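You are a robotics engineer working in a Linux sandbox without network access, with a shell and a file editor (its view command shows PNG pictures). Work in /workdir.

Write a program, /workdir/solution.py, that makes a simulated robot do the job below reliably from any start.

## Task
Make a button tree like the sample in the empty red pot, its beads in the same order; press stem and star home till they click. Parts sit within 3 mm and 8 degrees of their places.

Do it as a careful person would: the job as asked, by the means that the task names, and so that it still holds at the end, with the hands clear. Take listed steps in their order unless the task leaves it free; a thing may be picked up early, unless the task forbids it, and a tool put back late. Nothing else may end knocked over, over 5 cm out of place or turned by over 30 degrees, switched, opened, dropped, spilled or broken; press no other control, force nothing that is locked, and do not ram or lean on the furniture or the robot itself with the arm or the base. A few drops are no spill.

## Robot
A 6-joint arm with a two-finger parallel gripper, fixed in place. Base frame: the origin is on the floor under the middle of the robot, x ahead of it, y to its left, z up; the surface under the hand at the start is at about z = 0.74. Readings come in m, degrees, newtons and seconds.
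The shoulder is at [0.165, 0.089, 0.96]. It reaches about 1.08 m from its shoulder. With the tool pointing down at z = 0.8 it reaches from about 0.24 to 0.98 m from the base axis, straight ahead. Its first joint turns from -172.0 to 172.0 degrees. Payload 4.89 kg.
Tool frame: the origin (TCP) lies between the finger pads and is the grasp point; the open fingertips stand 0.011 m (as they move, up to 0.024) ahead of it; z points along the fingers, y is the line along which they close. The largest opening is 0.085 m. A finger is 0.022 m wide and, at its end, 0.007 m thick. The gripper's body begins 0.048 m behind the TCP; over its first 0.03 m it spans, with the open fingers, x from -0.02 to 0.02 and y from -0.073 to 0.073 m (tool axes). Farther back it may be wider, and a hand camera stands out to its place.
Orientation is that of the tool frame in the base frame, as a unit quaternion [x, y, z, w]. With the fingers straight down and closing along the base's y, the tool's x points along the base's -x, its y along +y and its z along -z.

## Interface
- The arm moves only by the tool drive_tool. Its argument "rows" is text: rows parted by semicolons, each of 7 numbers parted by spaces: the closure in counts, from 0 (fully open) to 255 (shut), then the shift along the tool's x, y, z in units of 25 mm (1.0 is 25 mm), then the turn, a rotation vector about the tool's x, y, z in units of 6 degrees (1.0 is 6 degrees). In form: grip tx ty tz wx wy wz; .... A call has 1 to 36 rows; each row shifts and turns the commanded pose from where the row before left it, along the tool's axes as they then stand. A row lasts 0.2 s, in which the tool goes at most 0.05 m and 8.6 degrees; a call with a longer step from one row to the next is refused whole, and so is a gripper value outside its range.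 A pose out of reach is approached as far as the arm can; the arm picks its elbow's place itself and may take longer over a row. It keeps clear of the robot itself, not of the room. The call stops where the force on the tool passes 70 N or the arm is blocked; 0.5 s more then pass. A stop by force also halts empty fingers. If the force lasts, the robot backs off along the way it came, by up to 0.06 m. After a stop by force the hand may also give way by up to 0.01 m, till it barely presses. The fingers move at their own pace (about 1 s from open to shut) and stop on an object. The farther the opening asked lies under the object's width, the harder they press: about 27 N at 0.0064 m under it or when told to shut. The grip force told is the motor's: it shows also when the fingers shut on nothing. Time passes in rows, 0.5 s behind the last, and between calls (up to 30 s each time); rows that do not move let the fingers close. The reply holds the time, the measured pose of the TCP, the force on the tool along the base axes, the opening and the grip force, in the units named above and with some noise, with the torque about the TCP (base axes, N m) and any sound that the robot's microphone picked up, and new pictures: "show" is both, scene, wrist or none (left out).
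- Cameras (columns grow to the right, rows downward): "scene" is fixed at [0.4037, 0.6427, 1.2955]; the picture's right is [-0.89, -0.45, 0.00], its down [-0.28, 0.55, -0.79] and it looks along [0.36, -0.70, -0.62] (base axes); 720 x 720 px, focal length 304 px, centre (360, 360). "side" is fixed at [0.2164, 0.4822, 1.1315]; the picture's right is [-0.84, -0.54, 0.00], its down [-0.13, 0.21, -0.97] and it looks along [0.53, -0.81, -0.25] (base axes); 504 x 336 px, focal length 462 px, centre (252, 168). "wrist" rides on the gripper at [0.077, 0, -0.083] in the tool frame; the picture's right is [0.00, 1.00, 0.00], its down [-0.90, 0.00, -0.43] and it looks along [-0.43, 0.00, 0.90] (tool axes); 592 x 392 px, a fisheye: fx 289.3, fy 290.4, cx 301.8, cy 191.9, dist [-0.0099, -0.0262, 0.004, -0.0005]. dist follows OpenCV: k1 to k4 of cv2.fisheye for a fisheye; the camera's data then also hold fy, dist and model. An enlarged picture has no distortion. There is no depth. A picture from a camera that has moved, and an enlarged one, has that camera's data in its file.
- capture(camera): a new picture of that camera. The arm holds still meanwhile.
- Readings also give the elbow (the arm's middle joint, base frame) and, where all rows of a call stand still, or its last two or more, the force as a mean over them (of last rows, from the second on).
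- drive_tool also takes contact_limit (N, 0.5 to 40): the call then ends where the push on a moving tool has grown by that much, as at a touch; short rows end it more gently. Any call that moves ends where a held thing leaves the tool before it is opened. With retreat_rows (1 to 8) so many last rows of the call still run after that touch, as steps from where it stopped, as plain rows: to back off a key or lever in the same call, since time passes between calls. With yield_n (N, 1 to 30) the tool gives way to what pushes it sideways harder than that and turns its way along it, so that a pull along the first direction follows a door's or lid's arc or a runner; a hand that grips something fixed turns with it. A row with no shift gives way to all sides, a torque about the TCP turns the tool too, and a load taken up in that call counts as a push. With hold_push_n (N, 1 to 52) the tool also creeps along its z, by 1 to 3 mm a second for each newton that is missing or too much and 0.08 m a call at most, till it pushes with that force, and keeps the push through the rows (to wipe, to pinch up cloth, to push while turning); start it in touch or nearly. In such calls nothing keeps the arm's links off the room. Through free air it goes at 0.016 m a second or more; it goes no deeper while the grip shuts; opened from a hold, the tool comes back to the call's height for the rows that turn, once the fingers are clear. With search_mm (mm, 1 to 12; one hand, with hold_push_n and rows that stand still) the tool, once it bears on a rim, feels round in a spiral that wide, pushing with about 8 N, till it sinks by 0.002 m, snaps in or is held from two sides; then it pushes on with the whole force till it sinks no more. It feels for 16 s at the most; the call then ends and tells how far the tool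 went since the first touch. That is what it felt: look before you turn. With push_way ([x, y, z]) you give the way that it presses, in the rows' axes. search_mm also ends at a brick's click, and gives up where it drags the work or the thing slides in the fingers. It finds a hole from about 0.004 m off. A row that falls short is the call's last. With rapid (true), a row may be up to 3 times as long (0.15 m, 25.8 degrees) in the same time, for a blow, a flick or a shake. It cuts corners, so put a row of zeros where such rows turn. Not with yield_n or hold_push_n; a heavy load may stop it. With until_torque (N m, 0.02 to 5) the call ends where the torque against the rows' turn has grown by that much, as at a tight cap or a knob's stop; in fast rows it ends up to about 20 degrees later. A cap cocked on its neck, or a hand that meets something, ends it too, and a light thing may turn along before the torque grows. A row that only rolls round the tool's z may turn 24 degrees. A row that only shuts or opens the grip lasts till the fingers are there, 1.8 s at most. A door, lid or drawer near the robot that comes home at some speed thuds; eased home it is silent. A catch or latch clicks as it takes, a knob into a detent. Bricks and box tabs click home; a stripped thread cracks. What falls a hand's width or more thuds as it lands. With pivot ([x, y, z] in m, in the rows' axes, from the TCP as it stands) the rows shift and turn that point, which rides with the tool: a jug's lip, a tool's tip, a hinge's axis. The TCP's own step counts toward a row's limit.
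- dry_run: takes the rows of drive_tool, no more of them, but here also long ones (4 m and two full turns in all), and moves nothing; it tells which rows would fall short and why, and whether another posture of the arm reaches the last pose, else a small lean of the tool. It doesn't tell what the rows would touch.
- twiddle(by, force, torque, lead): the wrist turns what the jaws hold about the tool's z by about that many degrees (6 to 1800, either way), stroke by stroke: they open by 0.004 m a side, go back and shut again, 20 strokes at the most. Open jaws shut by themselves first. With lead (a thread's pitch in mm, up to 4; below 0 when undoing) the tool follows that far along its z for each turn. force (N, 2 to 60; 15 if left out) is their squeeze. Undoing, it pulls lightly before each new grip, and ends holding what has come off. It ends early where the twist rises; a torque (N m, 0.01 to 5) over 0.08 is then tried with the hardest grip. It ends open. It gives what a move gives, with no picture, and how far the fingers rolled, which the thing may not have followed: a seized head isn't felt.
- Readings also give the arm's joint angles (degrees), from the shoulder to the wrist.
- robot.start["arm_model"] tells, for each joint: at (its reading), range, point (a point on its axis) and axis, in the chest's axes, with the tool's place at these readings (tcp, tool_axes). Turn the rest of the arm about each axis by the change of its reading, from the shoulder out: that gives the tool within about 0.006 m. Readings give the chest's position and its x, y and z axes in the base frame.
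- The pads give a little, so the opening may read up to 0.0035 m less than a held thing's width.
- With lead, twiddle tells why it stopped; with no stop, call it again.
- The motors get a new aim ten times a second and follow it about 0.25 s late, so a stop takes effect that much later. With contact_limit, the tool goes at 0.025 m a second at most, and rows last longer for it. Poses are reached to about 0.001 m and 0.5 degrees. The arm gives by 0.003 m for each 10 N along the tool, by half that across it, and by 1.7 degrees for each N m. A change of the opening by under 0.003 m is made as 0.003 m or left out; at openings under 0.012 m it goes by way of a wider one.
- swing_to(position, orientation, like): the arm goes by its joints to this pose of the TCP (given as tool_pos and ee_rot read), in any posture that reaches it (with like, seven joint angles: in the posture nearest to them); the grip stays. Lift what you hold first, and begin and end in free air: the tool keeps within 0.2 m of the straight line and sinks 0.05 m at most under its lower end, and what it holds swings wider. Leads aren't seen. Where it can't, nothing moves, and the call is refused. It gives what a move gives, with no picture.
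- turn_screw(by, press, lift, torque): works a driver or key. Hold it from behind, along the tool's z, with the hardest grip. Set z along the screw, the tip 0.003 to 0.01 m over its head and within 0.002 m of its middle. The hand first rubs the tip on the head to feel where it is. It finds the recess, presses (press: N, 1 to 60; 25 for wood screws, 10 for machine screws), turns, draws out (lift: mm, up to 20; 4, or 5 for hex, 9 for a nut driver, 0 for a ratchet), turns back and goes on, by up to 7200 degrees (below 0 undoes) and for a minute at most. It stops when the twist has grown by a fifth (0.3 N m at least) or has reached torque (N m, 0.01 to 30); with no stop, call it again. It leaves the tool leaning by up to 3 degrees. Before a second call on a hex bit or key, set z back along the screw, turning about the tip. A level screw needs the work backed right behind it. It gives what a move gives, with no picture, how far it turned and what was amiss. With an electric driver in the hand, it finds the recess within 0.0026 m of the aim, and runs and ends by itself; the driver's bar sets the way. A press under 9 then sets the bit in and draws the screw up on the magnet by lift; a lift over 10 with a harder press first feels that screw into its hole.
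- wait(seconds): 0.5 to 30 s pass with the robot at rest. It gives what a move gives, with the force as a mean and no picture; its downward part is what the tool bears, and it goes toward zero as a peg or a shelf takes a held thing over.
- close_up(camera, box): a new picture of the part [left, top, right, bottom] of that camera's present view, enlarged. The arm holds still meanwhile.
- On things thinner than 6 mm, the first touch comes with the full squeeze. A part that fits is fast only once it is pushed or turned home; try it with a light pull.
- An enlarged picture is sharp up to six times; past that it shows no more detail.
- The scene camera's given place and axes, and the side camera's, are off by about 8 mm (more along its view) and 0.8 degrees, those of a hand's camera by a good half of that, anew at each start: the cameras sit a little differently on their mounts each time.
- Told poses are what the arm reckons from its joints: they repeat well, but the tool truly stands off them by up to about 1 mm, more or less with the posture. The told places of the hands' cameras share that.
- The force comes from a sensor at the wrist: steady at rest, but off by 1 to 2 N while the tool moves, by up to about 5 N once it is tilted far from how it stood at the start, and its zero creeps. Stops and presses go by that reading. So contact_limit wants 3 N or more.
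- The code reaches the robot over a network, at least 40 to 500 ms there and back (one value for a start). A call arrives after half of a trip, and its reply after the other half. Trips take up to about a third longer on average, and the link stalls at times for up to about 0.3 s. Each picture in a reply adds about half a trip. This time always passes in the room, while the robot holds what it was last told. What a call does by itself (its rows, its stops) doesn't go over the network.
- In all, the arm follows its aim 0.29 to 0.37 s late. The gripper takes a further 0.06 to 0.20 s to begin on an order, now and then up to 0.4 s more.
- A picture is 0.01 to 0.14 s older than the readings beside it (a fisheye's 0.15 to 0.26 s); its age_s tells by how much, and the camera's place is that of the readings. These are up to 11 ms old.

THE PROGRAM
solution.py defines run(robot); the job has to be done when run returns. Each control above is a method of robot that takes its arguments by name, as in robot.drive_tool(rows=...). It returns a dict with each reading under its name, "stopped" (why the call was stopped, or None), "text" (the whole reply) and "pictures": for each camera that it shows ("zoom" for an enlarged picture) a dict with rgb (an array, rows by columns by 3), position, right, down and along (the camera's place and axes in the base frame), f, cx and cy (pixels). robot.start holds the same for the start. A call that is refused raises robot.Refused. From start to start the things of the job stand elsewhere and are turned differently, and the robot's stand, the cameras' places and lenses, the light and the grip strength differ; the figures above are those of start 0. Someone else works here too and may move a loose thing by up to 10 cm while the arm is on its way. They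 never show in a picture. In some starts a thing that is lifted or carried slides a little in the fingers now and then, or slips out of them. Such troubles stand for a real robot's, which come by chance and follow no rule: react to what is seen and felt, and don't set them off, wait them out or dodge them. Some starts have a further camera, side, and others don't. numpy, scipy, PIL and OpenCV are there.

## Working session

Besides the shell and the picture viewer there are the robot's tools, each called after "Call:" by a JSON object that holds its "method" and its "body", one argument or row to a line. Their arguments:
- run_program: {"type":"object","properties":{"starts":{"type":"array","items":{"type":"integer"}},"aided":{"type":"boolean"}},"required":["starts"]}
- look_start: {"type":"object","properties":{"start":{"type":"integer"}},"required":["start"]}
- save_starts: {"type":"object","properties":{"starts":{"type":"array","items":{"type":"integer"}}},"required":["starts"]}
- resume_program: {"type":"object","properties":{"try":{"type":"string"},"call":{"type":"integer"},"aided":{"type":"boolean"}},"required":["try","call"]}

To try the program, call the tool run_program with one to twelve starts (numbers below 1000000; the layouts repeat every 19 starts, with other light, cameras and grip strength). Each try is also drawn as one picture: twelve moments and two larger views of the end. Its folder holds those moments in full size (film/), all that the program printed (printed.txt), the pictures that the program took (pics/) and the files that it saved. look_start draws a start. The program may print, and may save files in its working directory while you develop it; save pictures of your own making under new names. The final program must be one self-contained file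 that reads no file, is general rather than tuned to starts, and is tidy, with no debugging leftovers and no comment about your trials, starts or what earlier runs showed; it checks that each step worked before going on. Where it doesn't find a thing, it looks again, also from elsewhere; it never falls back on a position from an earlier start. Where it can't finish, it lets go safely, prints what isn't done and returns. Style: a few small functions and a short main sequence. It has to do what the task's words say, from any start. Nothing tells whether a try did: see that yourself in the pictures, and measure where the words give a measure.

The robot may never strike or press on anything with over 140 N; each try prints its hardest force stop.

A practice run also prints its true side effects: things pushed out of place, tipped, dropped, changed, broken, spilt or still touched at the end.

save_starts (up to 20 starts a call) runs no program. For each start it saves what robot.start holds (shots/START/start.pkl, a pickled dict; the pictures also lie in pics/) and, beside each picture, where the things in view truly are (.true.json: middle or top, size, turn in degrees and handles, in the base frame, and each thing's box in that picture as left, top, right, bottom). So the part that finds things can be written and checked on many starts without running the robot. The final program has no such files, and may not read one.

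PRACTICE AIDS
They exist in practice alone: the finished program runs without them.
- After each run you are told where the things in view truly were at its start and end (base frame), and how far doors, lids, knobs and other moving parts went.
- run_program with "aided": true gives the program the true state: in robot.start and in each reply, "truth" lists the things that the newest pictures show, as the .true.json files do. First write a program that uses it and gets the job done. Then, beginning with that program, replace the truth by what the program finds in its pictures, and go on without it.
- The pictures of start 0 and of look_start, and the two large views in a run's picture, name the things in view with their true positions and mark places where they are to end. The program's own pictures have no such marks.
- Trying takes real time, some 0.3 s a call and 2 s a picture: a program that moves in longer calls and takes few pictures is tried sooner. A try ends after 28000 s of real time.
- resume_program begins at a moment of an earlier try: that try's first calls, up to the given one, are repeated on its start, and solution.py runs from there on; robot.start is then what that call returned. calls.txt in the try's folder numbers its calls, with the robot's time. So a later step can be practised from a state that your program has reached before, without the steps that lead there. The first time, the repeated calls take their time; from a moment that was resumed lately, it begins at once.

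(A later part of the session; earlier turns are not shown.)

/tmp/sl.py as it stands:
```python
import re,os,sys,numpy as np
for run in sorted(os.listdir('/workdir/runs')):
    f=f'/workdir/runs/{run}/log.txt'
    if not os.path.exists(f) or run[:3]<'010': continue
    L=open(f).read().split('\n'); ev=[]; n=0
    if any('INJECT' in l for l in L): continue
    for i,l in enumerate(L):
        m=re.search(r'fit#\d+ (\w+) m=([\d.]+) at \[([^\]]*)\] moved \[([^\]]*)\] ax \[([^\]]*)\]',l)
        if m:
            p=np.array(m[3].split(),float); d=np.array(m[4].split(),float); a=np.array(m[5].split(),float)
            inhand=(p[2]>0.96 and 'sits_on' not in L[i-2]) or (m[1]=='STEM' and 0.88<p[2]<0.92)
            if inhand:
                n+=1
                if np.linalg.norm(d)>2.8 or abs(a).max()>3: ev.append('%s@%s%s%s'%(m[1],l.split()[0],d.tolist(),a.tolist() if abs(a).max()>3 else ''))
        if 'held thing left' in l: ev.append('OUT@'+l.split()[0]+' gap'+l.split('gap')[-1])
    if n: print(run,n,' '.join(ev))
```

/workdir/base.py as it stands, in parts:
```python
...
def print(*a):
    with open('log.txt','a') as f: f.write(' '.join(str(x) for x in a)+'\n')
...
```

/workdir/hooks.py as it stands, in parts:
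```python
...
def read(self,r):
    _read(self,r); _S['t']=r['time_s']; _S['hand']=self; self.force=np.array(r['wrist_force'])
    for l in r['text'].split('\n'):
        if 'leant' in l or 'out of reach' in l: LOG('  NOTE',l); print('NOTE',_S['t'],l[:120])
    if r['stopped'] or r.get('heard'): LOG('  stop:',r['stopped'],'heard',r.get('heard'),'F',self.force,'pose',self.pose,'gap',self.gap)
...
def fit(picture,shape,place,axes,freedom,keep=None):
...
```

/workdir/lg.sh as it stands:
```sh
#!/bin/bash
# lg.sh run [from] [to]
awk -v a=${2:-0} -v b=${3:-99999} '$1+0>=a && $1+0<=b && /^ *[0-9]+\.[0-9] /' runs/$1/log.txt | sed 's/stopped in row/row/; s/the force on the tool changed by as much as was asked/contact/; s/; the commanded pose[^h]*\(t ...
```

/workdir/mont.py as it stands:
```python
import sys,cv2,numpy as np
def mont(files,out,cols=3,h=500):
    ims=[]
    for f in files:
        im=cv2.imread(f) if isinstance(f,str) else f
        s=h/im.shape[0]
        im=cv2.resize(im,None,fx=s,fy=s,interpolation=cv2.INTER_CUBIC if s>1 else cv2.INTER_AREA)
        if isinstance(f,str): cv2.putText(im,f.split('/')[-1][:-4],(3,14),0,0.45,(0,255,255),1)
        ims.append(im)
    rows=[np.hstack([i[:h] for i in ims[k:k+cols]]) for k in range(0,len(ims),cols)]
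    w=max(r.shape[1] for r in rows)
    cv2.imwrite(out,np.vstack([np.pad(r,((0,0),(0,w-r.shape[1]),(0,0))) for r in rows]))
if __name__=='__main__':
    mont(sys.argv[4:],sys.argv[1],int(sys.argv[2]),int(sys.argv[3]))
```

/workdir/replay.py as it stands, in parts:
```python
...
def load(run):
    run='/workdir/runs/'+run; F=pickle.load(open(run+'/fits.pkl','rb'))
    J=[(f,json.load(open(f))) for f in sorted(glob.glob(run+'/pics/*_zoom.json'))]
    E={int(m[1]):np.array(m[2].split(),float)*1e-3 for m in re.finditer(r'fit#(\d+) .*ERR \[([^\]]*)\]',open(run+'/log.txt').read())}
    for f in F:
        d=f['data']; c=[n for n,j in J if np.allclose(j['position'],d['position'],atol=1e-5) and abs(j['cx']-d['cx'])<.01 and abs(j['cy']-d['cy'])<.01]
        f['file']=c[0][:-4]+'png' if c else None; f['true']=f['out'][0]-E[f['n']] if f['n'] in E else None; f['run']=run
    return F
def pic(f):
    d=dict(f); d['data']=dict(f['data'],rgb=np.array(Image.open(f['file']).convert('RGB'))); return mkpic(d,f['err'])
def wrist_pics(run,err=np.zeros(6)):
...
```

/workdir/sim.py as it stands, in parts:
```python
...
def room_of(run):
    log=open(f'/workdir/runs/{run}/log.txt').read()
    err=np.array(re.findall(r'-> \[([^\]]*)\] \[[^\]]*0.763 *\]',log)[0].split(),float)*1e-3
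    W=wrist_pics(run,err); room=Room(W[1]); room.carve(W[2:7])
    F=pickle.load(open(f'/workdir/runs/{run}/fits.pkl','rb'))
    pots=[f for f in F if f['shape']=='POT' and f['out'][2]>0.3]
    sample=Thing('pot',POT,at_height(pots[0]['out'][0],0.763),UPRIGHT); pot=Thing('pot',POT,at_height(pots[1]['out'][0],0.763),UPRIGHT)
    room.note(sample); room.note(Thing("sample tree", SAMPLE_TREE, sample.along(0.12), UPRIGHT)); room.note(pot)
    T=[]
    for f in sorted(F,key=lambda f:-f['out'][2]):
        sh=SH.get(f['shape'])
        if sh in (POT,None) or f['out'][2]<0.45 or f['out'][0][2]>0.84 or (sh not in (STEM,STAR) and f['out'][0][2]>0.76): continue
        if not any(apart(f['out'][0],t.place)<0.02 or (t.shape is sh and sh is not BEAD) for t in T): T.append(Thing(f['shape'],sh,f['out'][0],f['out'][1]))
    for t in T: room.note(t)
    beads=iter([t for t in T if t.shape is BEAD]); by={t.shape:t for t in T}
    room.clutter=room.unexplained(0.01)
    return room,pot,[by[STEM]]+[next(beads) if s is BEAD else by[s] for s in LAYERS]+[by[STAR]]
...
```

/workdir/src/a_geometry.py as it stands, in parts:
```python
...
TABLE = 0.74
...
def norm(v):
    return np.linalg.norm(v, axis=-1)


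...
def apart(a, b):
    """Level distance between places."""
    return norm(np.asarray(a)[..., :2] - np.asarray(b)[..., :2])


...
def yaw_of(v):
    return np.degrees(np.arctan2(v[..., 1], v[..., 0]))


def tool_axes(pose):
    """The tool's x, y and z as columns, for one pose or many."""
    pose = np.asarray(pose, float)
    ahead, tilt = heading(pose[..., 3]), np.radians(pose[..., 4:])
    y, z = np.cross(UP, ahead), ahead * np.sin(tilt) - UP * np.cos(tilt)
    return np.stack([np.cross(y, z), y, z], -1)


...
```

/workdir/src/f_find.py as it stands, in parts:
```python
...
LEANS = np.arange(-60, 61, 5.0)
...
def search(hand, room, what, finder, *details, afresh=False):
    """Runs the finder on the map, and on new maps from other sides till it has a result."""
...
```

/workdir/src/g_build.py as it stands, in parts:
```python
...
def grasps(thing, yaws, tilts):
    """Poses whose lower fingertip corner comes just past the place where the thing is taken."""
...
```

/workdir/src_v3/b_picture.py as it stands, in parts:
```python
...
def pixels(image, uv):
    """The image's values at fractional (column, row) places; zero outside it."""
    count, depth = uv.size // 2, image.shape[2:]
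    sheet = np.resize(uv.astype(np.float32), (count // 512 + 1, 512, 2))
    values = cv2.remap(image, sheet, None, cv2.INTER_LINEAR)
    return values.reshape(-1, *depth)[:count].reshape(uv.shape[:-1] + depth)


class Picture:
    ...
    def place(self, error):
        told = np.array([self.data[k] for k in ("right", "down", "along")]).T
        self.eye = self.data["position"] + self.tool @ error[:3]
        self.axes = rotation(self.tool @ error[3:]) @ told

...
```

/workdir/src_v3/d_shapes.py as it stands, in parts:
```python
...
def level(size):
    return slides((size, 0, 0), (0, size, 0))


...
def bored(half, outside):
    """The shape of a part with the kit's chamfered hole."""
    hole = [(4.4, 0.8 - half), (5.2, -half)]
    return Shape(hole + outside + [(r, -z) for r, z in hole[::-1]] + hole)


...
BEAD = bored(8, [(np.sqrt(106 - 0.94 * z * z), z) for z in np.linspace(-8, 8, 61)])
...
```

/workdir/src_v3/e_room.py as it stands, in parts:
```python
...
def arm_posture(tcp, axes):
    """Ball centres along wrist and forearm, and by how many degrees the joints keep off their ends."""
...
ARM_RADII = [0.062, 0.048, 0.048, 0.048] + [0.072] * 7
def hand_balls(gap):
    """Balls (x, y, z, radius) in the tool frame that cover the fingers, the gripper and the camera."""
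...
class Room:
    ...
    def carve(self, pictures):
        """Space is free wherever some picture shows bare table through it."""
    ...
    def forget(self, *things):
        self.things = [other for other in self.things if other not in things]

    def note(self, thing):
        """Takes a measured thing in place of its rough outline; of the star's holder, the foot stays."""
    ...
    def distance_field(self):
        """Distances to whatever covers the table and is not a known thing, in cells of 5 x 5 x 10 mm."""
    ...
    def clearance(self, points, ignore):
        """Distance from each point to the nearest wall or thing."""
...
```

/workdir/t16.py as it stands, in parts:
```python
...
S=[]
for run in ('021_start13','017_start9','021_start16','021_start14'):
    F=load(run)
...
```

```bash
cd /workdir && ./lg.sh 029_start15 | grep -A24 -m1 "start_on" | grep -v "look_at\| go " | cut -c1-140 | head -20; ./lg.sh 029_start15 | grep -B3 -A12 -m1 "press_home" | cut -c1-140; echo; ./lg.sh 029_start10 | grep "identify\|-> \|survey" | sed 's/call.*//' | cut -c1-70 | awk '{printf "%s |", $0}'; echo; python3 /tmp/sl.py | tail -5;  ./lg.sh 029_start24 | grep -B12 -A3 -m1 "slipped" | cut -c1-140
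```

```text
 193.9 start_on 0.0 call 69
 198.6 fit#79 POT m=0.70 at [ 0.5497 -0.1346 0.763 ] moved [-0.3 -0. 0. ] ax [0. 0.] ERR [-1.3 0.4 0. ] tilt 0
 202.3 fit#80 STEM m=0.71 at [ 0.5486 -0.1344 0.9038] moved [-0.5 -0. -0. ] ax [0.6 0.2] ERR [-0.4 -0.4 -0.2] tilt 0
 205.1 lower [ 0.5497 -0.1346 0.789 ] 0.003 call 74
 207.3 -> foot off [-0.3 -0.1 -0.3] F [-1.3 -0.3 0.1]
 207.3 lower [ 0.5497 -0.1346 0.774 ] 0.001 call 75
 211.9 -> foot off [0.5 0.2 2.4] F [-0.7 0.2 1.7]
 214.5 lower [ 0.5522 -0.1346 0.789 ] 0.003 call 77
 216.7 -> foot off [-0.3 0. -0.3] F [-0.3 0.1 0. ]
 216.7 lower [ 0.5522 -0.1346 0.774 ] 0.001 call 78
 221.3 -> foot off [0.3 0.5 2.5] F [-0.5 0.1 2.8]
 224.0 lower [ 0.5472 -0.1346 0.789 ] 0.003 call 80
 226.1 -> foot off [ 0.1 -0.1 -0.3] F [-0.5 0.5 0. ]
 226.1 lower [ 0.5472 -0.1346 0.774 ] 0.001 call 81
 228.2 stop: row 6: contact heard None F [-0.5 0.1 0.6] pose [ 0.5409 -0.1349 0.9633 0.1135 15.5148] gap 0.008
 228.2 -> foot off [ 0.1 -0.3 12.3] F [-0.5 0.1 0.6]
 230.4 lower [ 0.5497 -0.1321 0.789 ] 0.003 call 83
 232.6 -> foot off [-0. 0.2 0.4] F [-0.7 0. 0.2]
 232.6 lower [ 0.5497 -0.1321 0.774 ] 0.001 call 84
 234.8 stop: row 7: contact heard None F [-0.4 -0.1 0.5] pose [ 0.5433 -0.132 0.9631 0.1135 15.5148] gap 0.008
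 330.8 -> foot off [-0.1 0.4 0.6] F [-1.4 -0.4 0.8]
 330.8 lower [ 0.5497 -0.1343 0.774 ] 0.001 call 127
 335.6 -> foot off [ 0.1 -0. 0.3] F [-0.4 0.2 1.3]
 335.6 press_home call 128
 335.6 lower [ 0.5498 -0.1344 0.767 ] 0.002 call 128
 337.6 stop: row 6: contact heard None F [-0.1 -0.4 0.1] pose [ 0.5397 -0.1344 0.9457 -0.3389 19.2259] gap 0.008
 337.6 -> foot off [ 0. -0.1 2.4] F [-0.1 -0.4 0.1]
 337.6 lower [ 0.5498 -0.1344 0.746 ] 0.001 11 call 129
 341.5 stop: row 15: contact heard snap F [-0.4 0. 1.2] pose [ 0.5397 -0.1349 0.9384 -0.3389 19.2259] gap 0.008
 341.5 -> foot off [ 0. -0.6 16.1] F [-0.4 0. 1.2]
 346.1 sits_on ('stem', ([ 0.6954, -0.391 , 0.839 ])) -0.3389321189943309 call 132
 346.1 go [ 0.526 -0.1343 1.0585 0. 25. ] call 132
 349.1 fit#85 STEM m=0.54 at [ 0.5461 -0.1349 0.8545] moved [-3.6 -0.6 -0.5] ax [0. 0.] ERR [-2.9 0.1 -0.5] tilt 1
 349.1 add ('reel', ([ 0.7525, -0.1916, 0.753 ])) call 134
 351.5 go [ 0.7525 -0.1916 0.8147 0. 0. ] call 135
 356.2 fit#86 REEL m=0.74 at [ 0.7525 -0.1918 0.753 ] moved [ 0.1 -0.2 0. ] ax [0. 0.] ERR [-1.5 0.2 0. ] tilt 0

 3.7 survey  | 23.8 -> [ 0.3405 -0.4995] [1.1315 0.604 ] [ 0.84 -0.2087 0.74 ] | 72.0 -> [-4.9548 -1.299 -4.6317 -4.3953 1.1222 -6.1635] [ 0.8385 -0.2 | 93.2 identify [ 0.735 -0.28 0.74 ]  | 98.9 -> button [0.14 0.58 0.28] [0. 0. 1.] | 98.9 identify [ 0.805 -0.0825 0.74 ]  | 104.1 -> reel [0.41 0.33 0.26] [0. 0. 1.] | 104.1 identify [ 0.9625 -0.11 0.74 ]  | 109.5 -> bead [0.49 0.2 0.32] [0. 0. 1.] | 109.5 identify [ 0.675 -0.1225 0.74 ]  | 115.7 -> bead [0.12 0.23 0.65] [0. 0. 1.] | 115.7 identify [ 0.76 -0.01 0.74]  | 121.2 -> bead [0.35 0.32 0.33] [0. 0. 1.] | 121.2 identify [ 0.74 -0.405 0.74 ]  | 127.3 identify [ 0.6225 -0.275 0.74 ]  | 132.0 -> button [0.17 0.62 0.21] [0. 0. 1.] | 132.0 identify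 [ 0.96 -0.41 0.74]  | 138.4 -> button [0.14 0.62 0.24] [0. 0. 1.] | 138.4 identify [ 0.6575 -0.0475 0.74 ]  | 145.4 -> button [0.12 0.59 0.29] [0. 0. 1.] | 145.4 identify [ 0.5625 -0.2075 0.74 ]  | 151.5 -> bead [0.71 0.27 0.03] [0. 0. 1.] | 151.5 identify [ 0.595 -0.39 0.74 ]  | 157.3 -> button [0.2 0.6 0.2] [0. 0. 1.] | 157.3 identify [ 0.52 -0.15 0.74]  | 163.6 identify [0.65 0.245 0.74 ]  | 170.1 identify [0.65 0.2725 0.74 ]  | 174.0 survey 35.0  | 197.0 -> [ 0.3405 -0.497 ] [1.1365 0.604 ] [ 0.84 -0.2087 0.74 ] | 197.0 identify [ 0.7725 -0.4525 0.74 ]  | 203.4 identify [ 0.7075 -0.46 0.74 ]  | 207.4 identify [ 0.52 -0.1475 0.74 ]  | 212.8 identify [0.6475 0.245 0.74 ]  | 219.4 identify [0.65 0.2725 0.74 ]  | 223.5 survey -35.0  | 249.5 -> [ 0.3405 -0.497 ] [1.144 0.604] [ 0.84 -0.2087 0.74 ] | 249.5 identify [ 0.52 -0.1475 0.74 ]  | 255.8 identify [0.65 0.245 0.74 ]  | 262.3 identify [0.6475 0.28 0.74 ]  |
029_start0 19 B29@802.7[0.5, 1.2, 5.6] B29@802.7[0.6, 1.2, 5.6]
029_start15 20 STAR@915.1[-1.5, -0.0, -2.5]
029_start24 18 B43@542.8[0.7, -0.5, -4.2] B43@542.8[0.8, -0.4, -4.3] OUT@856.8 gap 0.0 STAR@959.9[2.8, -0.4, -4.4]
029_start5 18 OUT@651.0 gap 0.0167
029_start7 18 
 825.2 -> foot off [ 0.4 -0.5 0.6] F [0.7 0.4 0.5]
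 830.1 sits_on ('bead', ([ 0.6299, -0.3222, 0.748 ])) 0.11389998702799158 call 291
 830.1 go [ 0.7805 -0.1391 1.0475 0. 25. ] call 291
 834.0 fit#138 BEAD m=0.55 at [ 0.8039 -0.1393 0.9285] moved [-0.3 -0.2 -0.5] ax [0. 0.] ERR [-0.1 -0.3 0.5] tilt 0
 834.0 add ('star', ([ 0.7661, -0.4289, 0.7862])) call 293
 836.5 go [ 0.7661 -0.4289 0.8477 72.8642 0. ] call 294
 842.1 fit#139 STAR m=0.59 at [ 0.7662 -0.4301 0.7862] moved [ 0.2 -1.2 0. ] ax [0. 0.] ERR [ 0.2 -1.1 0.2] tilt 0
 853.6 put_on ('star', ([ 0.7662, -0.4301, 0.7862])) call 300
 853.6 start_on 0.0 call 300
 853.6 look_at_top 0.1804 0.0 call 300
 853.6 go [ 0.8176 -0.1395 1.0431 0. 10. ] call 300
 856.8 stop: row 10: the held thing left the tool heard thud F [ 0.4 0.7 -0.2] pose [ 0.8024 -0.2217 0.9858 20.8975 7.2028] gap 0.0
 856.8 !!! go Failed: the star slipped out
 856.8 !!! look_at_top Failed: the star slipped out
 856.8 !!! start_on Failed: the star slipped out
 856.8 !!! put_on Failed: the star slipped out
```

```bash
cd /workdir && ./lg.sh 029_start10 157.3 163.7 | cut -c1-140; ./lg.sh 029_start10 212.8 212.8 | cut -c1-100;  ./lg.sh 029_start10 255.8 255.8 | cut -c1-100; n=$(./lg.sh 029_start10 163.6 163.6 | grep -o "fit#[0-9]* BEAD" | grep -o "[0-9]*"); n2=$(./lg.sh 021_start10 0 200| grep "BEAD.*at . 0.52" | head -1); echo $n2; python3 mont.py v/m.png 2 500 runs/029_start10/fit0$n.jpg runs/021_start10/fit0$(echo $n2 | grep -o "#[0-9]*" | tr -d '#').jpg
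```

```text
 157.3 fit#67 REEL m=0.45 at [ 0.5897 -0.3894 0.753 ] moved [-5.3 0.6 0. ] ax [0. 0.] ERR [-217.3 -310.4 0. ] tilt 0
 157.3 fit#68 B50 m=0.27 at [ 0.5951 -0.3893 0.7445] moved [0.1 0.7 0. ] ax [0. 0.] ERR [-0.9 -0.3 0.5] tilt 0
 157.3 fit#69 B43 m=0.38 at [ 0.595 -0.3894 0.7445] moved [0. 0.6 0. ] ax [0. 0.] ERR [-1. -0.4 0.5] tilt 0
 157.3 fit#70 B36 m=0.74 at [ 0.595 -0.3893 0.7445] moved [0. 0.7 0. ] ax [0. 0.] ERR [-1. -0.3 0.5] tilt 0
 157.3 fit#71 B29 m=0.42 at [ 0.5949 -0.3894 0.7445] moved [-0.1 0.6 0. ] ax [0. 0.] ERR [-1.1 -0.4 0.5] tilt 0
 157.3 -> button [0.2 0.6 0.2] [0. 0. 1.]
 157.3 identify [ 0.52 -0.15 0.74] call 60
 157.3 go [ 0.4911 -0.15 0.9741 0. 5. ] call 60
 163.6 fit#72 REEL m=0.23 at [ 0.5172 -0.1476 0.753 ] moved [-2.8 2.4 0. ] ax [0. 0.] ERR [-289.8 -68.6 0. ] tilt 0
 163.6 fit#73 BEAD m=0.49 at [ 0.5207 -0.1473 0.748 ] moved [0.7 2.7 0. ] ax [0. 0.] ERR [-0.3 -0.3 0. ] tilt 0
 163.6 fit#74 B43 m=0.17 at [ 0.5234 -0.1471 0.7445] moved [3.4 2.9 0. ] ax [0. 0.] ERR [-98.6 125.9 -0.5] tilt 0
 163.6 fit#75 B36 m=0.20 at [ 0.5232 -0.1472 0.7445] moved [3.2 2.8 0. ] ax [0. 0.] ERR [-98.8 125.8 -0.5] tilt 0
 163.6 fit#76 B29 m=0.30 at [ 0.5233 -0.147 0.7445] moved [3.3 3. 0. ] ax [0. 0.] ERR [-98.7 126. -0.5] tilt 0
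 163.6 identify [0.65 0.245 0.74 ] call 62
 163.6 go [0.6211 0.245 0.9741 0. 5. ] call 62
 212.8 fit#91 REEL m=0.23 at [ 0.5177 -0.1478 0.753 ] moved [-2.3 -0.3 0. ] ax [0. 0.] ERR [-289.3 -
 212.8 fit#92 BEAD m=0.48 at [ 0.5206 -0.1472 0.748 ] moved [0.6 0.3 0. ] ax [0. 0.] ERR [-0.4 -0.2 
 212.8 fit#93 B43 m=0.15 at [ 0.5233 -0.1471 0.7445] moved [3.3 0.4 0. ] ax [0. 0.] ERR [-98.7 125.9
 212.8 fit#94 B36 m=0.19 at [ 0.5232 -0.1472 0.7445] moved [3.2 0.3 0. ] ax [0. 0.] ERR [-98.8 125.8
 212.8 fit#95 B29 m=0.26 at [ 0.5233 -0.1471 0.7445] moved [3.3 0.4 0. ] ax [0. 0.] ERR [-98.7 125.9
 212.8 identify [0.6475 0.245 0.74 ] call 82
 212.8 go [0.6186 0.245 0.9741 0. 5. ] call 82
 255.8 fit#104 REEL m=0.23 at [ 0.5173 -0.1476 0.753 ] moved [-2.7 -0.1 0. ] ax [0. 0.] ERR [-289.7 
 255.8 fit#105 BEAD m=0.48 at [ 0.5208 -0.1474 0.748 ] moved [0.8 0.1 0. ] ax [0. 0.] ERR [-0.2 -0.4
 255.8 fit#106 B43 m=0.17 at [ 0.5234 -0.1474 0.7445] moved [3.4 0.1 0. ] ax [0. 0.] ERR [-98.6 125.
 255.8 fit#107 B36 m=0.21 at [ 0.5234 -0.1475 0.7445] moved [3.4 0. 0. ] ax [0. 0.] ERR [-98.6 125.5
 255.8 fit#108 B29 m=0.28 at [ 0.5235 -0.1475 0.7445] moved [3.5 0. 0. ] ax [0. 0.] ERR [-98.5 125.5
 255.8 identify [0.65 0.245 0.74 ] call 98
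 255.8 go [0.6211 0.245 0.9741 0. 5. ] call 98
155.8 fit#69 BEAD m=0.55 at [ 0.5206 -0.1472 0.748 ] moved [0.6 0.3 0. ] ax [0. 0.] ERR [-0.4 -0.2 0. ] tilt 0
```

View /workdir/v/m.png

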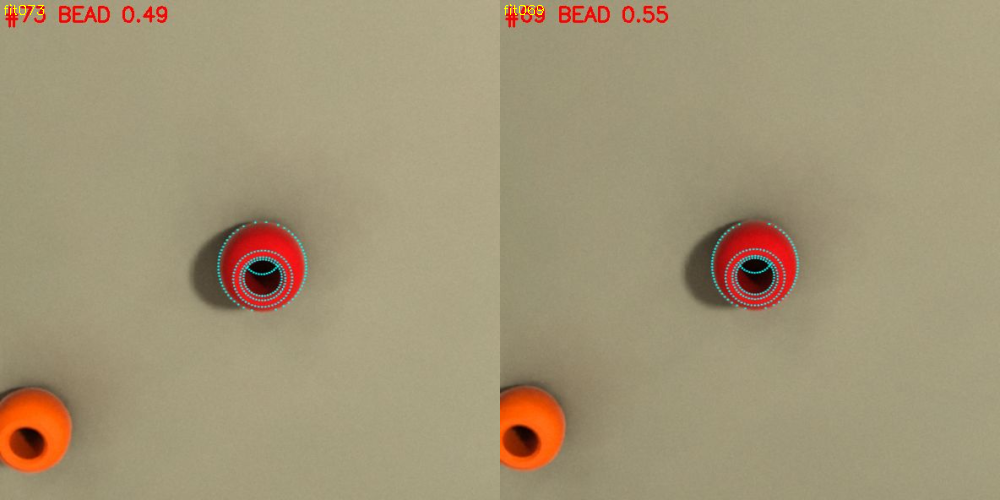

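```bash
cd /workdir && cat > /tmp/idn.py <<'EOF'
import re,os,sys,numpy as np,collections
T=collections.defaultdict(list); Fa=collections.defaultdict(list)
for run in sorted(os.listdir('/workdir/runs')):
    f=f'/workdir/runs/{run}/log.txt'
    if not os.path.exists(f) or run[:3]<'021': continue
    L=open(f).read().split('\n'); i=0
    while i<len(L):
        if ' identify ' in L[i]:
            fits=[]; j=i+2
            while j<len(L) and 'fit#' in L[j]:
                m=re.search(r'fit#(\d+) (\w+) m=([-\d.]+) at \[([^\]]*)\] moved \[([^\]]*)\] ax \[([^\]]*)\](?: ERR \[([^\]]*)\])?',L[j]); j+=1
                fits.append((float(m[3]),m[2],np.linalg.norm(np.array(m[7].split(),float)) if m[7] else 999,m[1],np.array(m[4].split(),float)))
            if fits:
                b=max(fits,key=lambda f:f[0]); true=min(f[2] for f in fits)<6
                (T if true else Fa)[b[1]].append((b[0],run[:3]+'_'+run[9:]+'#'+b[3]))
        i+=1
for k in T: print('true',k,len(T[k]),sorted(T[k])[:5])
for k in Fa: print('false',k,len(Fa[k]),sorted(Fa[k])[::-1][:8])
EOF
python3 /tmp/idn.py
```

```text
true B58 41 [(0.66, '021_10#17'), (0.67, '029_24#54'), (0.68, '029_10#24'), (0.69, '027_8#75'), (0.7, '022_18#57')]
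true REEL 39 [(0.63, '021_10#20'), (0.65, '029_10#27'), (0.66, '022_18#60'), (0.66, '026_116#34'), (0.66, '026_134#39')]
true BEAD 202 [(0.48, '029_10#105'), (0.48, '029_10#92'), (0.49, '029_10#73'), (0.52, '026_114#34'), (0.53, '022_13#51')]
true B50 53 [(0.65, '028_1#190'), (0.65, '028_1#253'), (0.66, '028_1#169'), (0.66, '028_1#233'), (0.66, '028_1#295')]
true B29 52 [(0.64, '028_11#362'), (0.66, '028_11#261'), (0.66, '028_11#287'), (0.66, '028_11#327'), (0.66, '028_11#347')]
true B43 43 [(0.69, '021_10#55'), (0.7, '029_10#59'), (0.72, '029_24#51'), (0.73, '022_18#69'), (0.73, '026_134#75')]
true B36 40 [(0.72, '027_118#32'), (0.73, '021_10#66'), (0.73, '021_15#66'), (0.74, '021_15#154'), (0.74, '027_8#62')]
true STAR 2 [(0.64, '029_24#239'), (0.69, '029_24#197')]
false B50 4 [(0.25, '028_1#119'), (0.14, '027_3#55'), (0.11, '028_6#72'), (0.09, '021_10#40')]
false B58 36 [(0.21, '028_3#156'), (0.2, '028_3#251'), (0.18, '028_3#237'), (0.18, '028_3#132'), (0.15, '028_11#64'), (0.15, '026_156#69'), (0.15, '026_114#69'), (0.15, '026_114#43')]
false B43 2 [(0.11, '027_11#50'), (0.11, '021_13#24')]
false BEAD 29 [(0.52, '021_13#300'), (0.45, '021_13#259'), (0.45, '021_13#177'), (0.44, '021_13#249'), (0.44, '021_13#170'), (0.44, '021_13#133'), (0.41, '021_13#155'), (0.36, '021_13#119')]
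false REEL 23 [(0.46, '021_13#273'), (0.24, '028_6#146'), (0.23, '028_6#254'), (0.2, '028_6#167'), (0.2, '028_6#107'), (0.19, '028_6#234'), (0.18, '029_10#81'), (0.18, '028_6#277')]
false B29 6 [(0.34, '028_11#252'), (0.31, '026_156#78'), (0.28, '029_24#71'), (0.26, '028_11#230'), (0.25, '029_10#99'), (0.24, '029_10#116')]
false B36 1 [(0.14, '027_134#54')]
```

```bash
cd /workdir && cat dev.py | head -30; cat > /tmp/bd.py <<'EOF'
import sys; sys.path.insert(0,'/workdir')
from replay import *
import dev
G=fit.__globals__
items=[]
for run in ['029_start10','026_start114','022_start13','021_start13','026_start156','026_start134','027_start18','027_start158','029_start24']:
    for f in load(run):
        if f['file'] and f['shape']=='BEAD' and f['out'][0][2]<0.76 and norm(f['tcp']-f['out'][0])>0.15 and f['out'][2]>0.3 and f['axes'][2,2]>0.9:
            tr=f['true'] is not None and norm(f['true']-f['out'][0])<0.005
            items.append((tr,f,run))
print(len(items),sum(i[0] for i in items))
def edges(self,off,last):
    smooth = cv2.GaussianBlur(np.log(self.rgb.astype(np.float32) + off), (0, 0), 1.2)
    dv, du = np.gradient(smooth, axis=(0, 1))
    doubled = ((du + 1j * dv) ** 2).mean(-1)
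    strength, normal = np.sqrt(abs(doubled)), np.exp(0.5j * np.angle(doubled))
    uv, step = np.dstack(np.indices(strength.shape)[::-1]), np.dstack([normal.real, normal.imag])
    crest = (strength >= pixels(strength, uv + step)) & (strength > pixels(strength, uv - step))
    grain = max(0.006*130/(110+off), 4 * np.percentile(strength, 30))
    field = crest * strength ** 4 / (strength ** 4 + grain ** 4) * normal ** 2
    field = np.dstack([field.real, field.imag]).astype(np.float32)
    return [cv2.GaussianBlur(field, (0, 0), blur) * blur * 2.5 for blur in (7, 3.5, 1.8, last)]
B2=bored(8, [(np.sqrt(102 - 0.9 * z * z), z) for z in np.linspace(-8, 8, 61)])
for off,last,sh in [(20,1.2,BEAD),(60,1.2,BEAD),(150,1.2,BEAD),(20,1.2,B2),(60,1.2,B2)]:
    T=[];Fa=[]
    for tr,f,run in items:
        p=pic(f); p.__dict__['edges']=edges(p,off,last)
        m=fit(p,sh,f['out'][0],f['axes'],level(0.001))[2]; (T if tr else Fa).append(m)
    print(off,last,sh is BEAD,'true',np.sort(T)[:7].round(2),np.mean(T).round(2),'false',np.sort(Fa)[::-1][:7].round(2))
EOF
python3 /tmp/bd.py; python3 mont.py v/m.png 4 300 runs/021_start13/fit{300,259,177,273}.jpg
```

```text
import pickle,glob,types,json
src=''.join(open(f).read() for f in sorted(glob.glob('/workdir/src/[a-z]_*.py')))
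exec(src)
from mont import mont
np.set_printoptions(precision=4,suppress=True,linewidth=170)
I3=np.eye(3)
def mkpic(d,err=np.zeros(6)):
    h=types.SimpleNamespace(gap=d['gap'],pose=np.r_[d['tcp'],0,0],axes=d['tool'],camera_error=np.array(err))
    return Picture(d['data'],h)
def from_reply(r,err=np.zeros(6)):
    return mkpic(dict(gap=r['finger_gap'],tcp=np.array(r['tool_pos']),tool=Rotation.from_quat(r['ee_rot']).as_matrix(),data=list(r['pictures'].values())[0]),err)
def draw(pic,shape,p,R,scale=1,im=None,keep=None):
    if im is None: im=cv2.resize(pic.rgb[:,:,::-1],None,fx=scale,fy=scale,interpolation=cv2.INTER_CUBIC)
    pts,_=shape.edges((pic.eye-p)@R); P=p+pts@R.T
    P=P[pic.shows(P)&(keep(P) if keep else True)]
    for u,v in (pic.project(P)+0.5)*scale-0.5: cv2.circle(im,(int(u*16),int(v*16)),12,(255,255,0),-1,cv2.LINE_AA,4)
    return im
def rect(pic,o,ex,ey,nx,ny,res=1e-4,grid=5):
    a,b=np.meshgrid(np.arange(-nx,nx+res/2,res),np.arange(ny,-ny-res/2,-res))
    im=pixels(pic.rgb,pic.project(o+a[...,None]*ex+b[...,None]*ey))[:,:,::-1].copy()
    for k in range(-100,101):
        u=int(round((k*1e-3+nx)/res)); v=int(round((ny-k*1e-3)/res)); L=12 if k%5==0 else 5
        cv2.line(im,(u,0),(u,L),(255,255,0)); cv2.line(im,(0,v),(L,v),(255,255,0))
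        if k%grid==0:
            cv2.putText(im,str(k),(u-6,24),0,0.35,(255,255,0)); cv2.putText(im,str(k),(14,v+4),0,0.35,(255,255,0))
            for j in range(-100,101,grid): cv2.circle(im,(u,int(round((ny-j*1e-3)/res))),1,(255,255,0),-1)
    return im
65 47
20 1.2 True true [0.47 0.47 0.49 0.5  0.52 0.53 0.53] 0.62 false [0.63 0.6  0.59 0.58 0.57 0.57 0.56]
60 1.2 True true [0.46 0.46 0.48 0.5  0.52 0.54 0.57] 0.64 false [0.61 0.58 0.58 0.57 0.57 0.56 0.55]
150 1.2 True true [0.47 0.47 0.5  0.51 0.53 0.55 0.58] 0.66 false [0.59 0.58 0.57 0.56 0.55 0.55 0.54]
20 1.2 False true [0.51 0.51 0.52 0.54 0.56 0.57 0.57] 0.63 false [0.64 0.61 0.6  0.6  0.58 0.58 0.57]
60 1.2 False true [0.5  0.51 0.52 0.56 0.57 0.57 0.58] 0.65 false [0.62 0.6  0.6  0.58 0.58 0.58 0.57]
```

View /workdir/v/m.png

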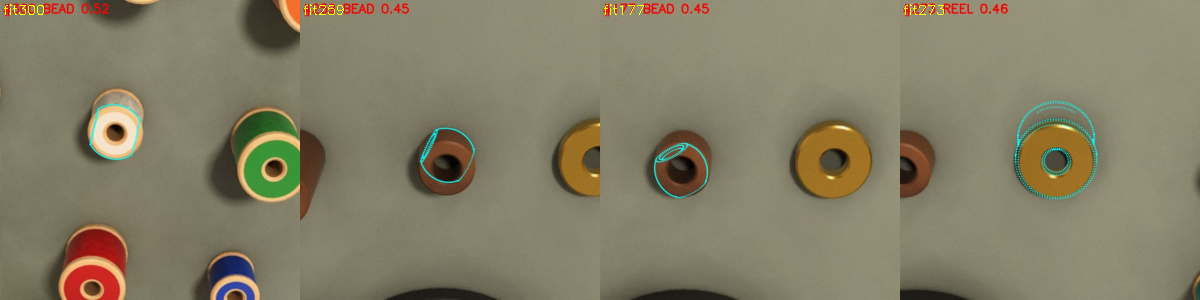

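```bash
cd /workdir && ./lg.sh 029_start24 856 1100 | grep -v "REEL\|B[0-9][0-9] \|BEAD\|m=0.[0-3]\|no room\|pick" | cut -c1-150 | head -40; python3 mont.py v/m.png 2 450 runs/029_start24/fit197.jpg runs/029_start24/fit239.jpg
```

```text
 856.8 stop: row 10: the held thing left the tool heard thud F [ 0.4 0.7 -0.2] pose [ 0.8024 -0.2217 0.9858 20.8975 7.2028] gap 0.0
 856.8 !!! go Failed: the star slipped out
 856.8 !!! look_at_top Failed: the star slipped out
 856.8 !!! start_on Failed: the star slipped out
 856.8 !!! put_on Failed: the star slipped out
 856.8 sits_on ('star', ([ 0.7662, -0.4301, 0.7862])) 20.897459622729915 call 301
 856.8 go [ 0.7819 -0.1472 1.0887 20. 25. ] call 301
 860.8 -> NOT ON
 860.8 sits_on ('star', ([ 0.7662, -0.4301, 0.7862])) 69.94178641323478 call 303
 860.8 go [ 0.7961 -0.1614 1.0887 70. 25. ] call 303
 866.3 -> NOT ON
 866.3 look_at_top 0.2 0.0 call 305
 866.3 go [ 0.8094 -0.1395 1.0609 0. 10. ] call 305
 872.0 fit#142 STEM m=0.47 at [ 0.8041 -0.1393 0.855 ] moved [-0.1 -0.2 0. ] ax [ 0.3 -0.1] ERR [ 0.1 -0.3 0. ] tilt 0
 872.0 find_again ('star', ([ 0.7662, -0.4301, 0.7862])) call 307
 872.0 survey 0.0 call 307
 872.0 go [ 0.5 0. 1.18 0. 15. ] call 307
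 877.7 go [ 0.4604 -0.0593 1.1231 0. -10. ] call 309
 881.8 go [ 0.4604 -0.2907 1.1231 0. -10. ] call 311
 886.6 go [ 0.7362 -0.2907 1.1231 0. -10. ] call 313
 891.6 go [ 0.7362 -0.0593 1.1231 0. -10. ] call 315
 896.5 -> [ 0.238 -0.5945] [1.0365 0.604 ] [ 0.5787 -0.175 0.74 ]
 896.5 go [ 0.8609 -0.175 1.0117 0. 15. ] call 317
 902.3 go [ 0.5654 -0.054 1.0117 10. 15. ] call 319
 909.2 go [ 0.6071 -0.345 1.0117 0. 15. ] call 321
 915.8 identify [ 0.68 -0.35 0.74] call 323
 915.8 go [ 0.6511 -0.35 0.9741 0. 5. ] call 323
 921.1 fit#167 STAR m=0.64 at [ 0.6717 -0.3523 0.7602] moved [-8.3 -2.3 0. ] ax [0. 0.] ERR [-2.3 -0.3 4.2] tilt 72
 921.1 fit#168 STAR m=0.64 at [ 0.6717 -0.3523 0.7602] moved [-8.3 -2.3 0. ] ax [0. 0.] ERR [-2.3 -0.3 4.2] tilt 72
 921.1 fit#173 STAR m=0.64 at [ 0.6717 -0.3523 0.7602] moved [-8.3 -2.3 0. ] ax [0. 0.] ERR [-2.3 -0.3 4.2] tilt 72
 921.1 fit#174 STAR m=0.64 at [ 0.6717 -0.3523 0.7602] moved [-8.3 -2.3 0. ] ax [0. 0.] ERR [-2.3 -0.3 4.2] tilt 72
 921.1 fit#191 STAR m=0.57 at [ 0.6731 -0.3525 0.7555] moved [-6.9 -2.5 0. ] ax [46.8 27.8] ERR [-0.9 -0.5 -0.5] tilt 72
 921.1 fit#192 STAR m=0.57 at [ 0.6731 -0.3525 0.7555] moved [-6.9 -2.5 0. ] ax [46.8 27.9] ERR [-0.9 -0.5 -0.5] tilt 72
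 921.1 fit#197 STAR m=0.69 at [ 0.6739 -0.352 0.7555] moved [-6.1 -2. 0. ] ax [-46.8 -27.8] ERR [-0.1 -0. -0.5] tilt 72
 921.1 fit#198 STAR m=0.69 at [ 0.6739 -0.352 0.7555] moved [-6.1 -2. 0. ] ax [-46.8 -27.8] ERR [-0.1 -0. -0.5] tilt 72
 921.1 fit#203 STAR m=0.50 at [ 0.6733 -0.3523 0.7561] moved [-6.7 -2.3 0. ] ax [29. 17.1] ERR [-0.7 -0.3 0.1] tilt 72
 921.1 fit#204 STAR m=0.49 at [ 0.6732 -0.3524 0.7561] moved [-6.8 -2.4 0. ] ax [29. 17.2] ERR [-0.8 -0.4 0.1] tilt 72
 921.1 fit#209 STAR m=0.46 at [ 0.6737 -0.3521 0.7561] moved [-6.3 -2.1 0. ] ax [-28.7 -17.6] ERR [-0.3 -0.1 0.1] tilt 72
 921.1 fit#210 STAR m=0.46 at [ 0.6737 -0.3521 0.7561] moved [-6.3 -2.1 0. ] ax [-28.8 -17.4] ERR [-0.3 -0.1 0.1] tilt 72
 921.1 -> star [0.4 0.41 0.19] [0. 0. 1.]
```

View /workdir/v/m.png

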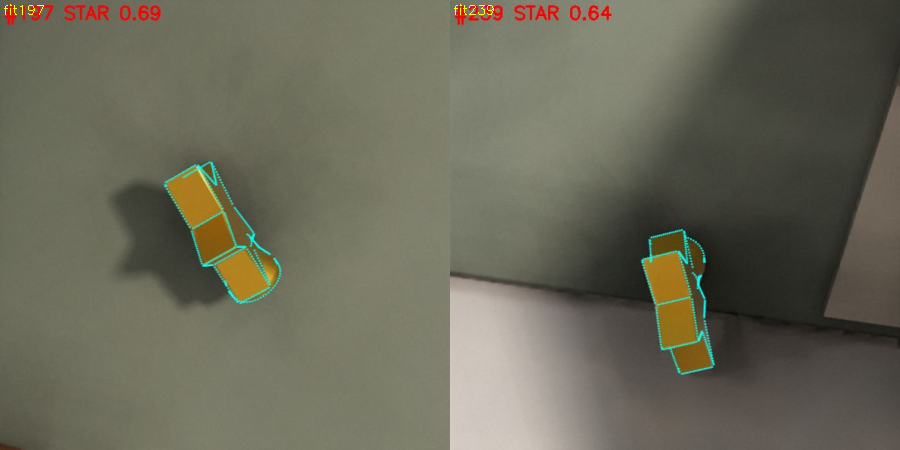

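```bash
cd /workdir && ./lg.sh 029_start24 921.2 1010 | grep -v "REEL\|B[0-9][0-9] \|BEAD\|m=0.[0-2]\|no room\|pick\| go \|foot off \[[ -]*0" | cut -c1-150 | head -42
```

```text
 940.2 fit#214 STAR m=0.51 at [ 0.6719 -0.3541 0.7602] moved [ 0.2 -1.8 0. ] ax [0. 0.] ERR [-2.1 -2.1 4.2] tilt 72
 951.3 put_on ('star', ([ 0.6719, -0.3541, 0.7602])) call 332
 951.3 start_on 0.0 call 332
 951.3 look_at_top 0.1804 0.0 call 332
 956.1 fit#215 STEM m=0.48 at [ 0.8039 -0.1393 0.855 ] moved [-0.2 -0.2 0. ] ax [ 0.3 -0.2] ERR [-0.1 -0.3 0. ] tilt 0
 959.9 fit#216 STAR m=0.55 at [ 0.8072 -0.1404 0.9883] moved [ 2.8 -0.4 -4.4] ax [-0.1 -0.2] ERR [ 0.2 -0.4 -0.7] tilt 72
 963.0 lower [ 0.8044 -0.1396 0.951 ] 0.003 call 337
 965.4 lower [ 0.8044 -0.1396 0.943 ] 0.001 call 338
 968.8 press_home call 339
 968.8 lower [ 0.8042 -0.1391 0.9428] 0.002 call 339
 970.8 lower [ 0.8042 -0.1391 0.9218] 0.001 18 call 340
 975.2 stop: row 17: contact heard None F [0. 0.4 1.2] pose [ 0.8018 -0.139 0.9845 -0.3431 0.3431] gap 0.01
 975.2 lower [ 0.8042 -0.1391 0.9218] 0.001 24 call 341
 979.4 stop: row 16: contact heard None F [0.5 0.5 2.2] pose [ 0.8016 -0.1392 0.9844 -0.3444 0.6879] gap 0.01
 979.4 -> foot off [ 1. -0.4 15.5] F [0.5 0.5 2.2]
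 981.2 stop: None heard thud F [ 0.3 0.6 -0.5] pose [ 0.8012 -0.1389 0.9836 -0.3435 0.1139] gap 0.0264
 983.7 sits_on ('star', ([ 0.6719, -0.3541, 0.7602])) -0.3435454994454038 call 344
 987.5 -> NOT ON
 987.5 sits_on ('star', ([ 0.6719, -0.3541, 0.7602])) 50.11191954884041 call 346
 993.0 -> NOT ON
 993.0 look_at_top 0.2 0.0 call 348
 998.2 fit#219 STEM m=0.46 at [ 0.8042 -0.1398 0.855 ] moved [ 0.1 -0.7 0. ] ax [ 0. -0.1] ERR [0.2 0.2 0. ] tilt 0
 998.2 find_again ('star', ([ 0.6719, -0.3541, 0.7602])) call 350
 998.2 survey 0.0 call 350
```

```bash
cd /workdir && cat > /tmp/nr.py <<'EOF'
import sys; sys.path.insert(0,'/workdir')
from sim import *
for run in ['028_start9','028_start7']:
    room,pot,pieces=room_of(run); F=pickle.load(open(f'/workdir/runs/{run}/fits.pkl','rb'))
    log=open(f'/workdir/runs/{run}/log.txt').read(); err=np.array(re.findall(r'-> \[([^\]]*)\] \[[^\]]*0.763 *\]',log)[0].split(),float)*1e-3
    stem=pieces[0]; room.forget(stem); W=wrist_pics(run,err); room.carve(W[-5:]); stem.place,stem.axes=F[-1]['out'][:2]; room.note(stem)
    print(run,stem.place,stem.axes[:,2],room.low,room.high,[(t.name,t.place[:2].round(2)) for t in room.things if apart(t.place,stem.place)<0.15])
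    for dy in (0,180):
        yaws=np.full(len(LEANS),yaw_of(stem.axes[:,2])+dy); P=grasps(stem,yaws,LEANS); balls=hand_balls(0.033)
        ax=tool_axes(P); arm,spare=arm_posture(P[:,:3],ax); C=np.concatenate([P[:,None,:3]+balls[:,:3]@np.swapaxes(ax,-1,-2),arm],-2); R=np.r_[balls[:,3],ARM_RADII]
        cl=room.clearance(C,[stem])-R; ot=C[...,2]-TABLE+0.025*(np.arange(len(R))<10)-R
        print(' yaw',yaws[0].round(),' '.join('%d:[%d b%d t%d s%d]'%(t,c.min()*1e3,c.argmin(),o.min()*1e3,s) for t,c,o,s in list(zip(LEANS,cl,ot,spare))[::3]))
EOF
python3 /tmp/nr.py
```

```text
028_start9 [ 0.4235 -0.2418  0.7435] [-0.6142  0.7892  0.0006] [ 0.303 -0.552] [1.089 0.604] [('pot', array([ 0.48, -0.13])), ('BEAD', array([ 0.56, -0.28])), ('STEM', array([ 0.42, -0.24]))]
 yaw 128.0 -60:[-72 b27 t-19 s-86] -45:[-43 b10 t26 s-56] -30:[-50 b17 t26 s-11] -15:[-51 b17 t26 s-11] 0:[-32 b17 t25 s-11] 15:[-20 b4 t26 s-11] 30:[-41 b21 t26 s-11] 45:[-45 b21 t11 s-11] 60:[-20 b22 t-25 s-11]
 yaw 308.0 -60:[-20 b22 t11 s51] -45:[-45 b21 t26 s40] -30:[-41 b21 t26 s28] -15:[-23 b14 t26 s16] 0:[-32 b17 t25 s8] 15:[-51 b17 t26 s-2] 30:[-50 b17 t26 s-10] 45:[-43 b10 t11 s-56] 60:[-72 b27 t-25 s-86]
028_start7 [ 0.8814 -0.2346  0.7431] [0.9877 0.1561 0.    ] [ 0.3455 -0.497 ] [1.139 0.604] [('pot', array([ 1.  , -0.16])), ('sample tree', array([ 1.  , -0.16])), ('pot', array([ 0.79, -0.18])), ('B36', array([ 0.94, -0.25])), ('B58', array([ 0.82, -0.31])), ('BEAD', array([ 0.88, -0.18])), ('REEL', array([ 0.9 , -0.09])), ('STEM', array([ 0.88, -0.23]))]
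 yaw 9.0 -60:[-89 b17 t11 s-14] -45:[-45 b17 t26 s-14] -30:[-27 b18 t26 s-14] -15:[-32 b17 t26 s-14] 0:[-6 b5 t25 s3] 15:[-6 b5 t26 s34] 30:[-6 b5 t26 s42] 45:[-6 b5 t11 s33] 60:[-8 b21 t-25 s19]
 yaw 189.0 -60:[-8 b21 t-14 s11] -45:[-6 b1 t26 s18] -30:[-6 b1 t26 s20] -15:[-6 b1 t26 s21] 0:[-6 b0 t25 s13] 15:[-32 b17 t26 s-14] 30:[-27 b18 t26 s-14] 45:[-45 b17 t11 s-14] 60:[-89 b17 t-25 s-14]
```

```bash
cd /workdir && cat > /tmp/nr2.py <<'EOF'
import sys; sys.path.insert(0,'/workdir')
from sim import *
run='028_start9'
room,pot,pieces=room_of(run); F=pickle.load(open(f'/workdir/runs/{run}/fits.pkl','rb'))
log=open(f'/workdir/runs/{run}/log.txt').read(); err=np.array(re.findall(r'-> \[([^\]]*)\] \[[^\]]*0.763 *\]',log)[0].split(),float)*1e-3
def hm():
    f=room.distance_field(); h=(f==0).sum(-1); im=cv2.applyColorMap((h*9).astype(np.uint8),cv2.COLORMAP_JET); im[h==0]=0; im[(h==0)&room.taken[::2,::2]]=128
    return cv2.resize(im[30:210,50:250][::-1,::-1],None,fx=2.5,fy=2.5,interpolation=0)
a=hm()
stem=pieces[0]; room.forget(stem); W=wrist_pics(run,err); room.carve(W[-5:]); stem.place,stem.axes=F[-1]['out'][:2]; room.note(stem)
b=hm(); p,bare=room.views[2]; c=p.rgb[:,:,::-1].copy(); c[bare<0.5]=c[bare<0.5]//2+np.uint8([0,0,100]); c=cv2.resize(c,(680,450))
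cv2.imwrite('/workdir/v/m.png',np.hstack([a,b,c]))
EOF
python3 /tmp/nr2.py
```

```text
(no output)
```

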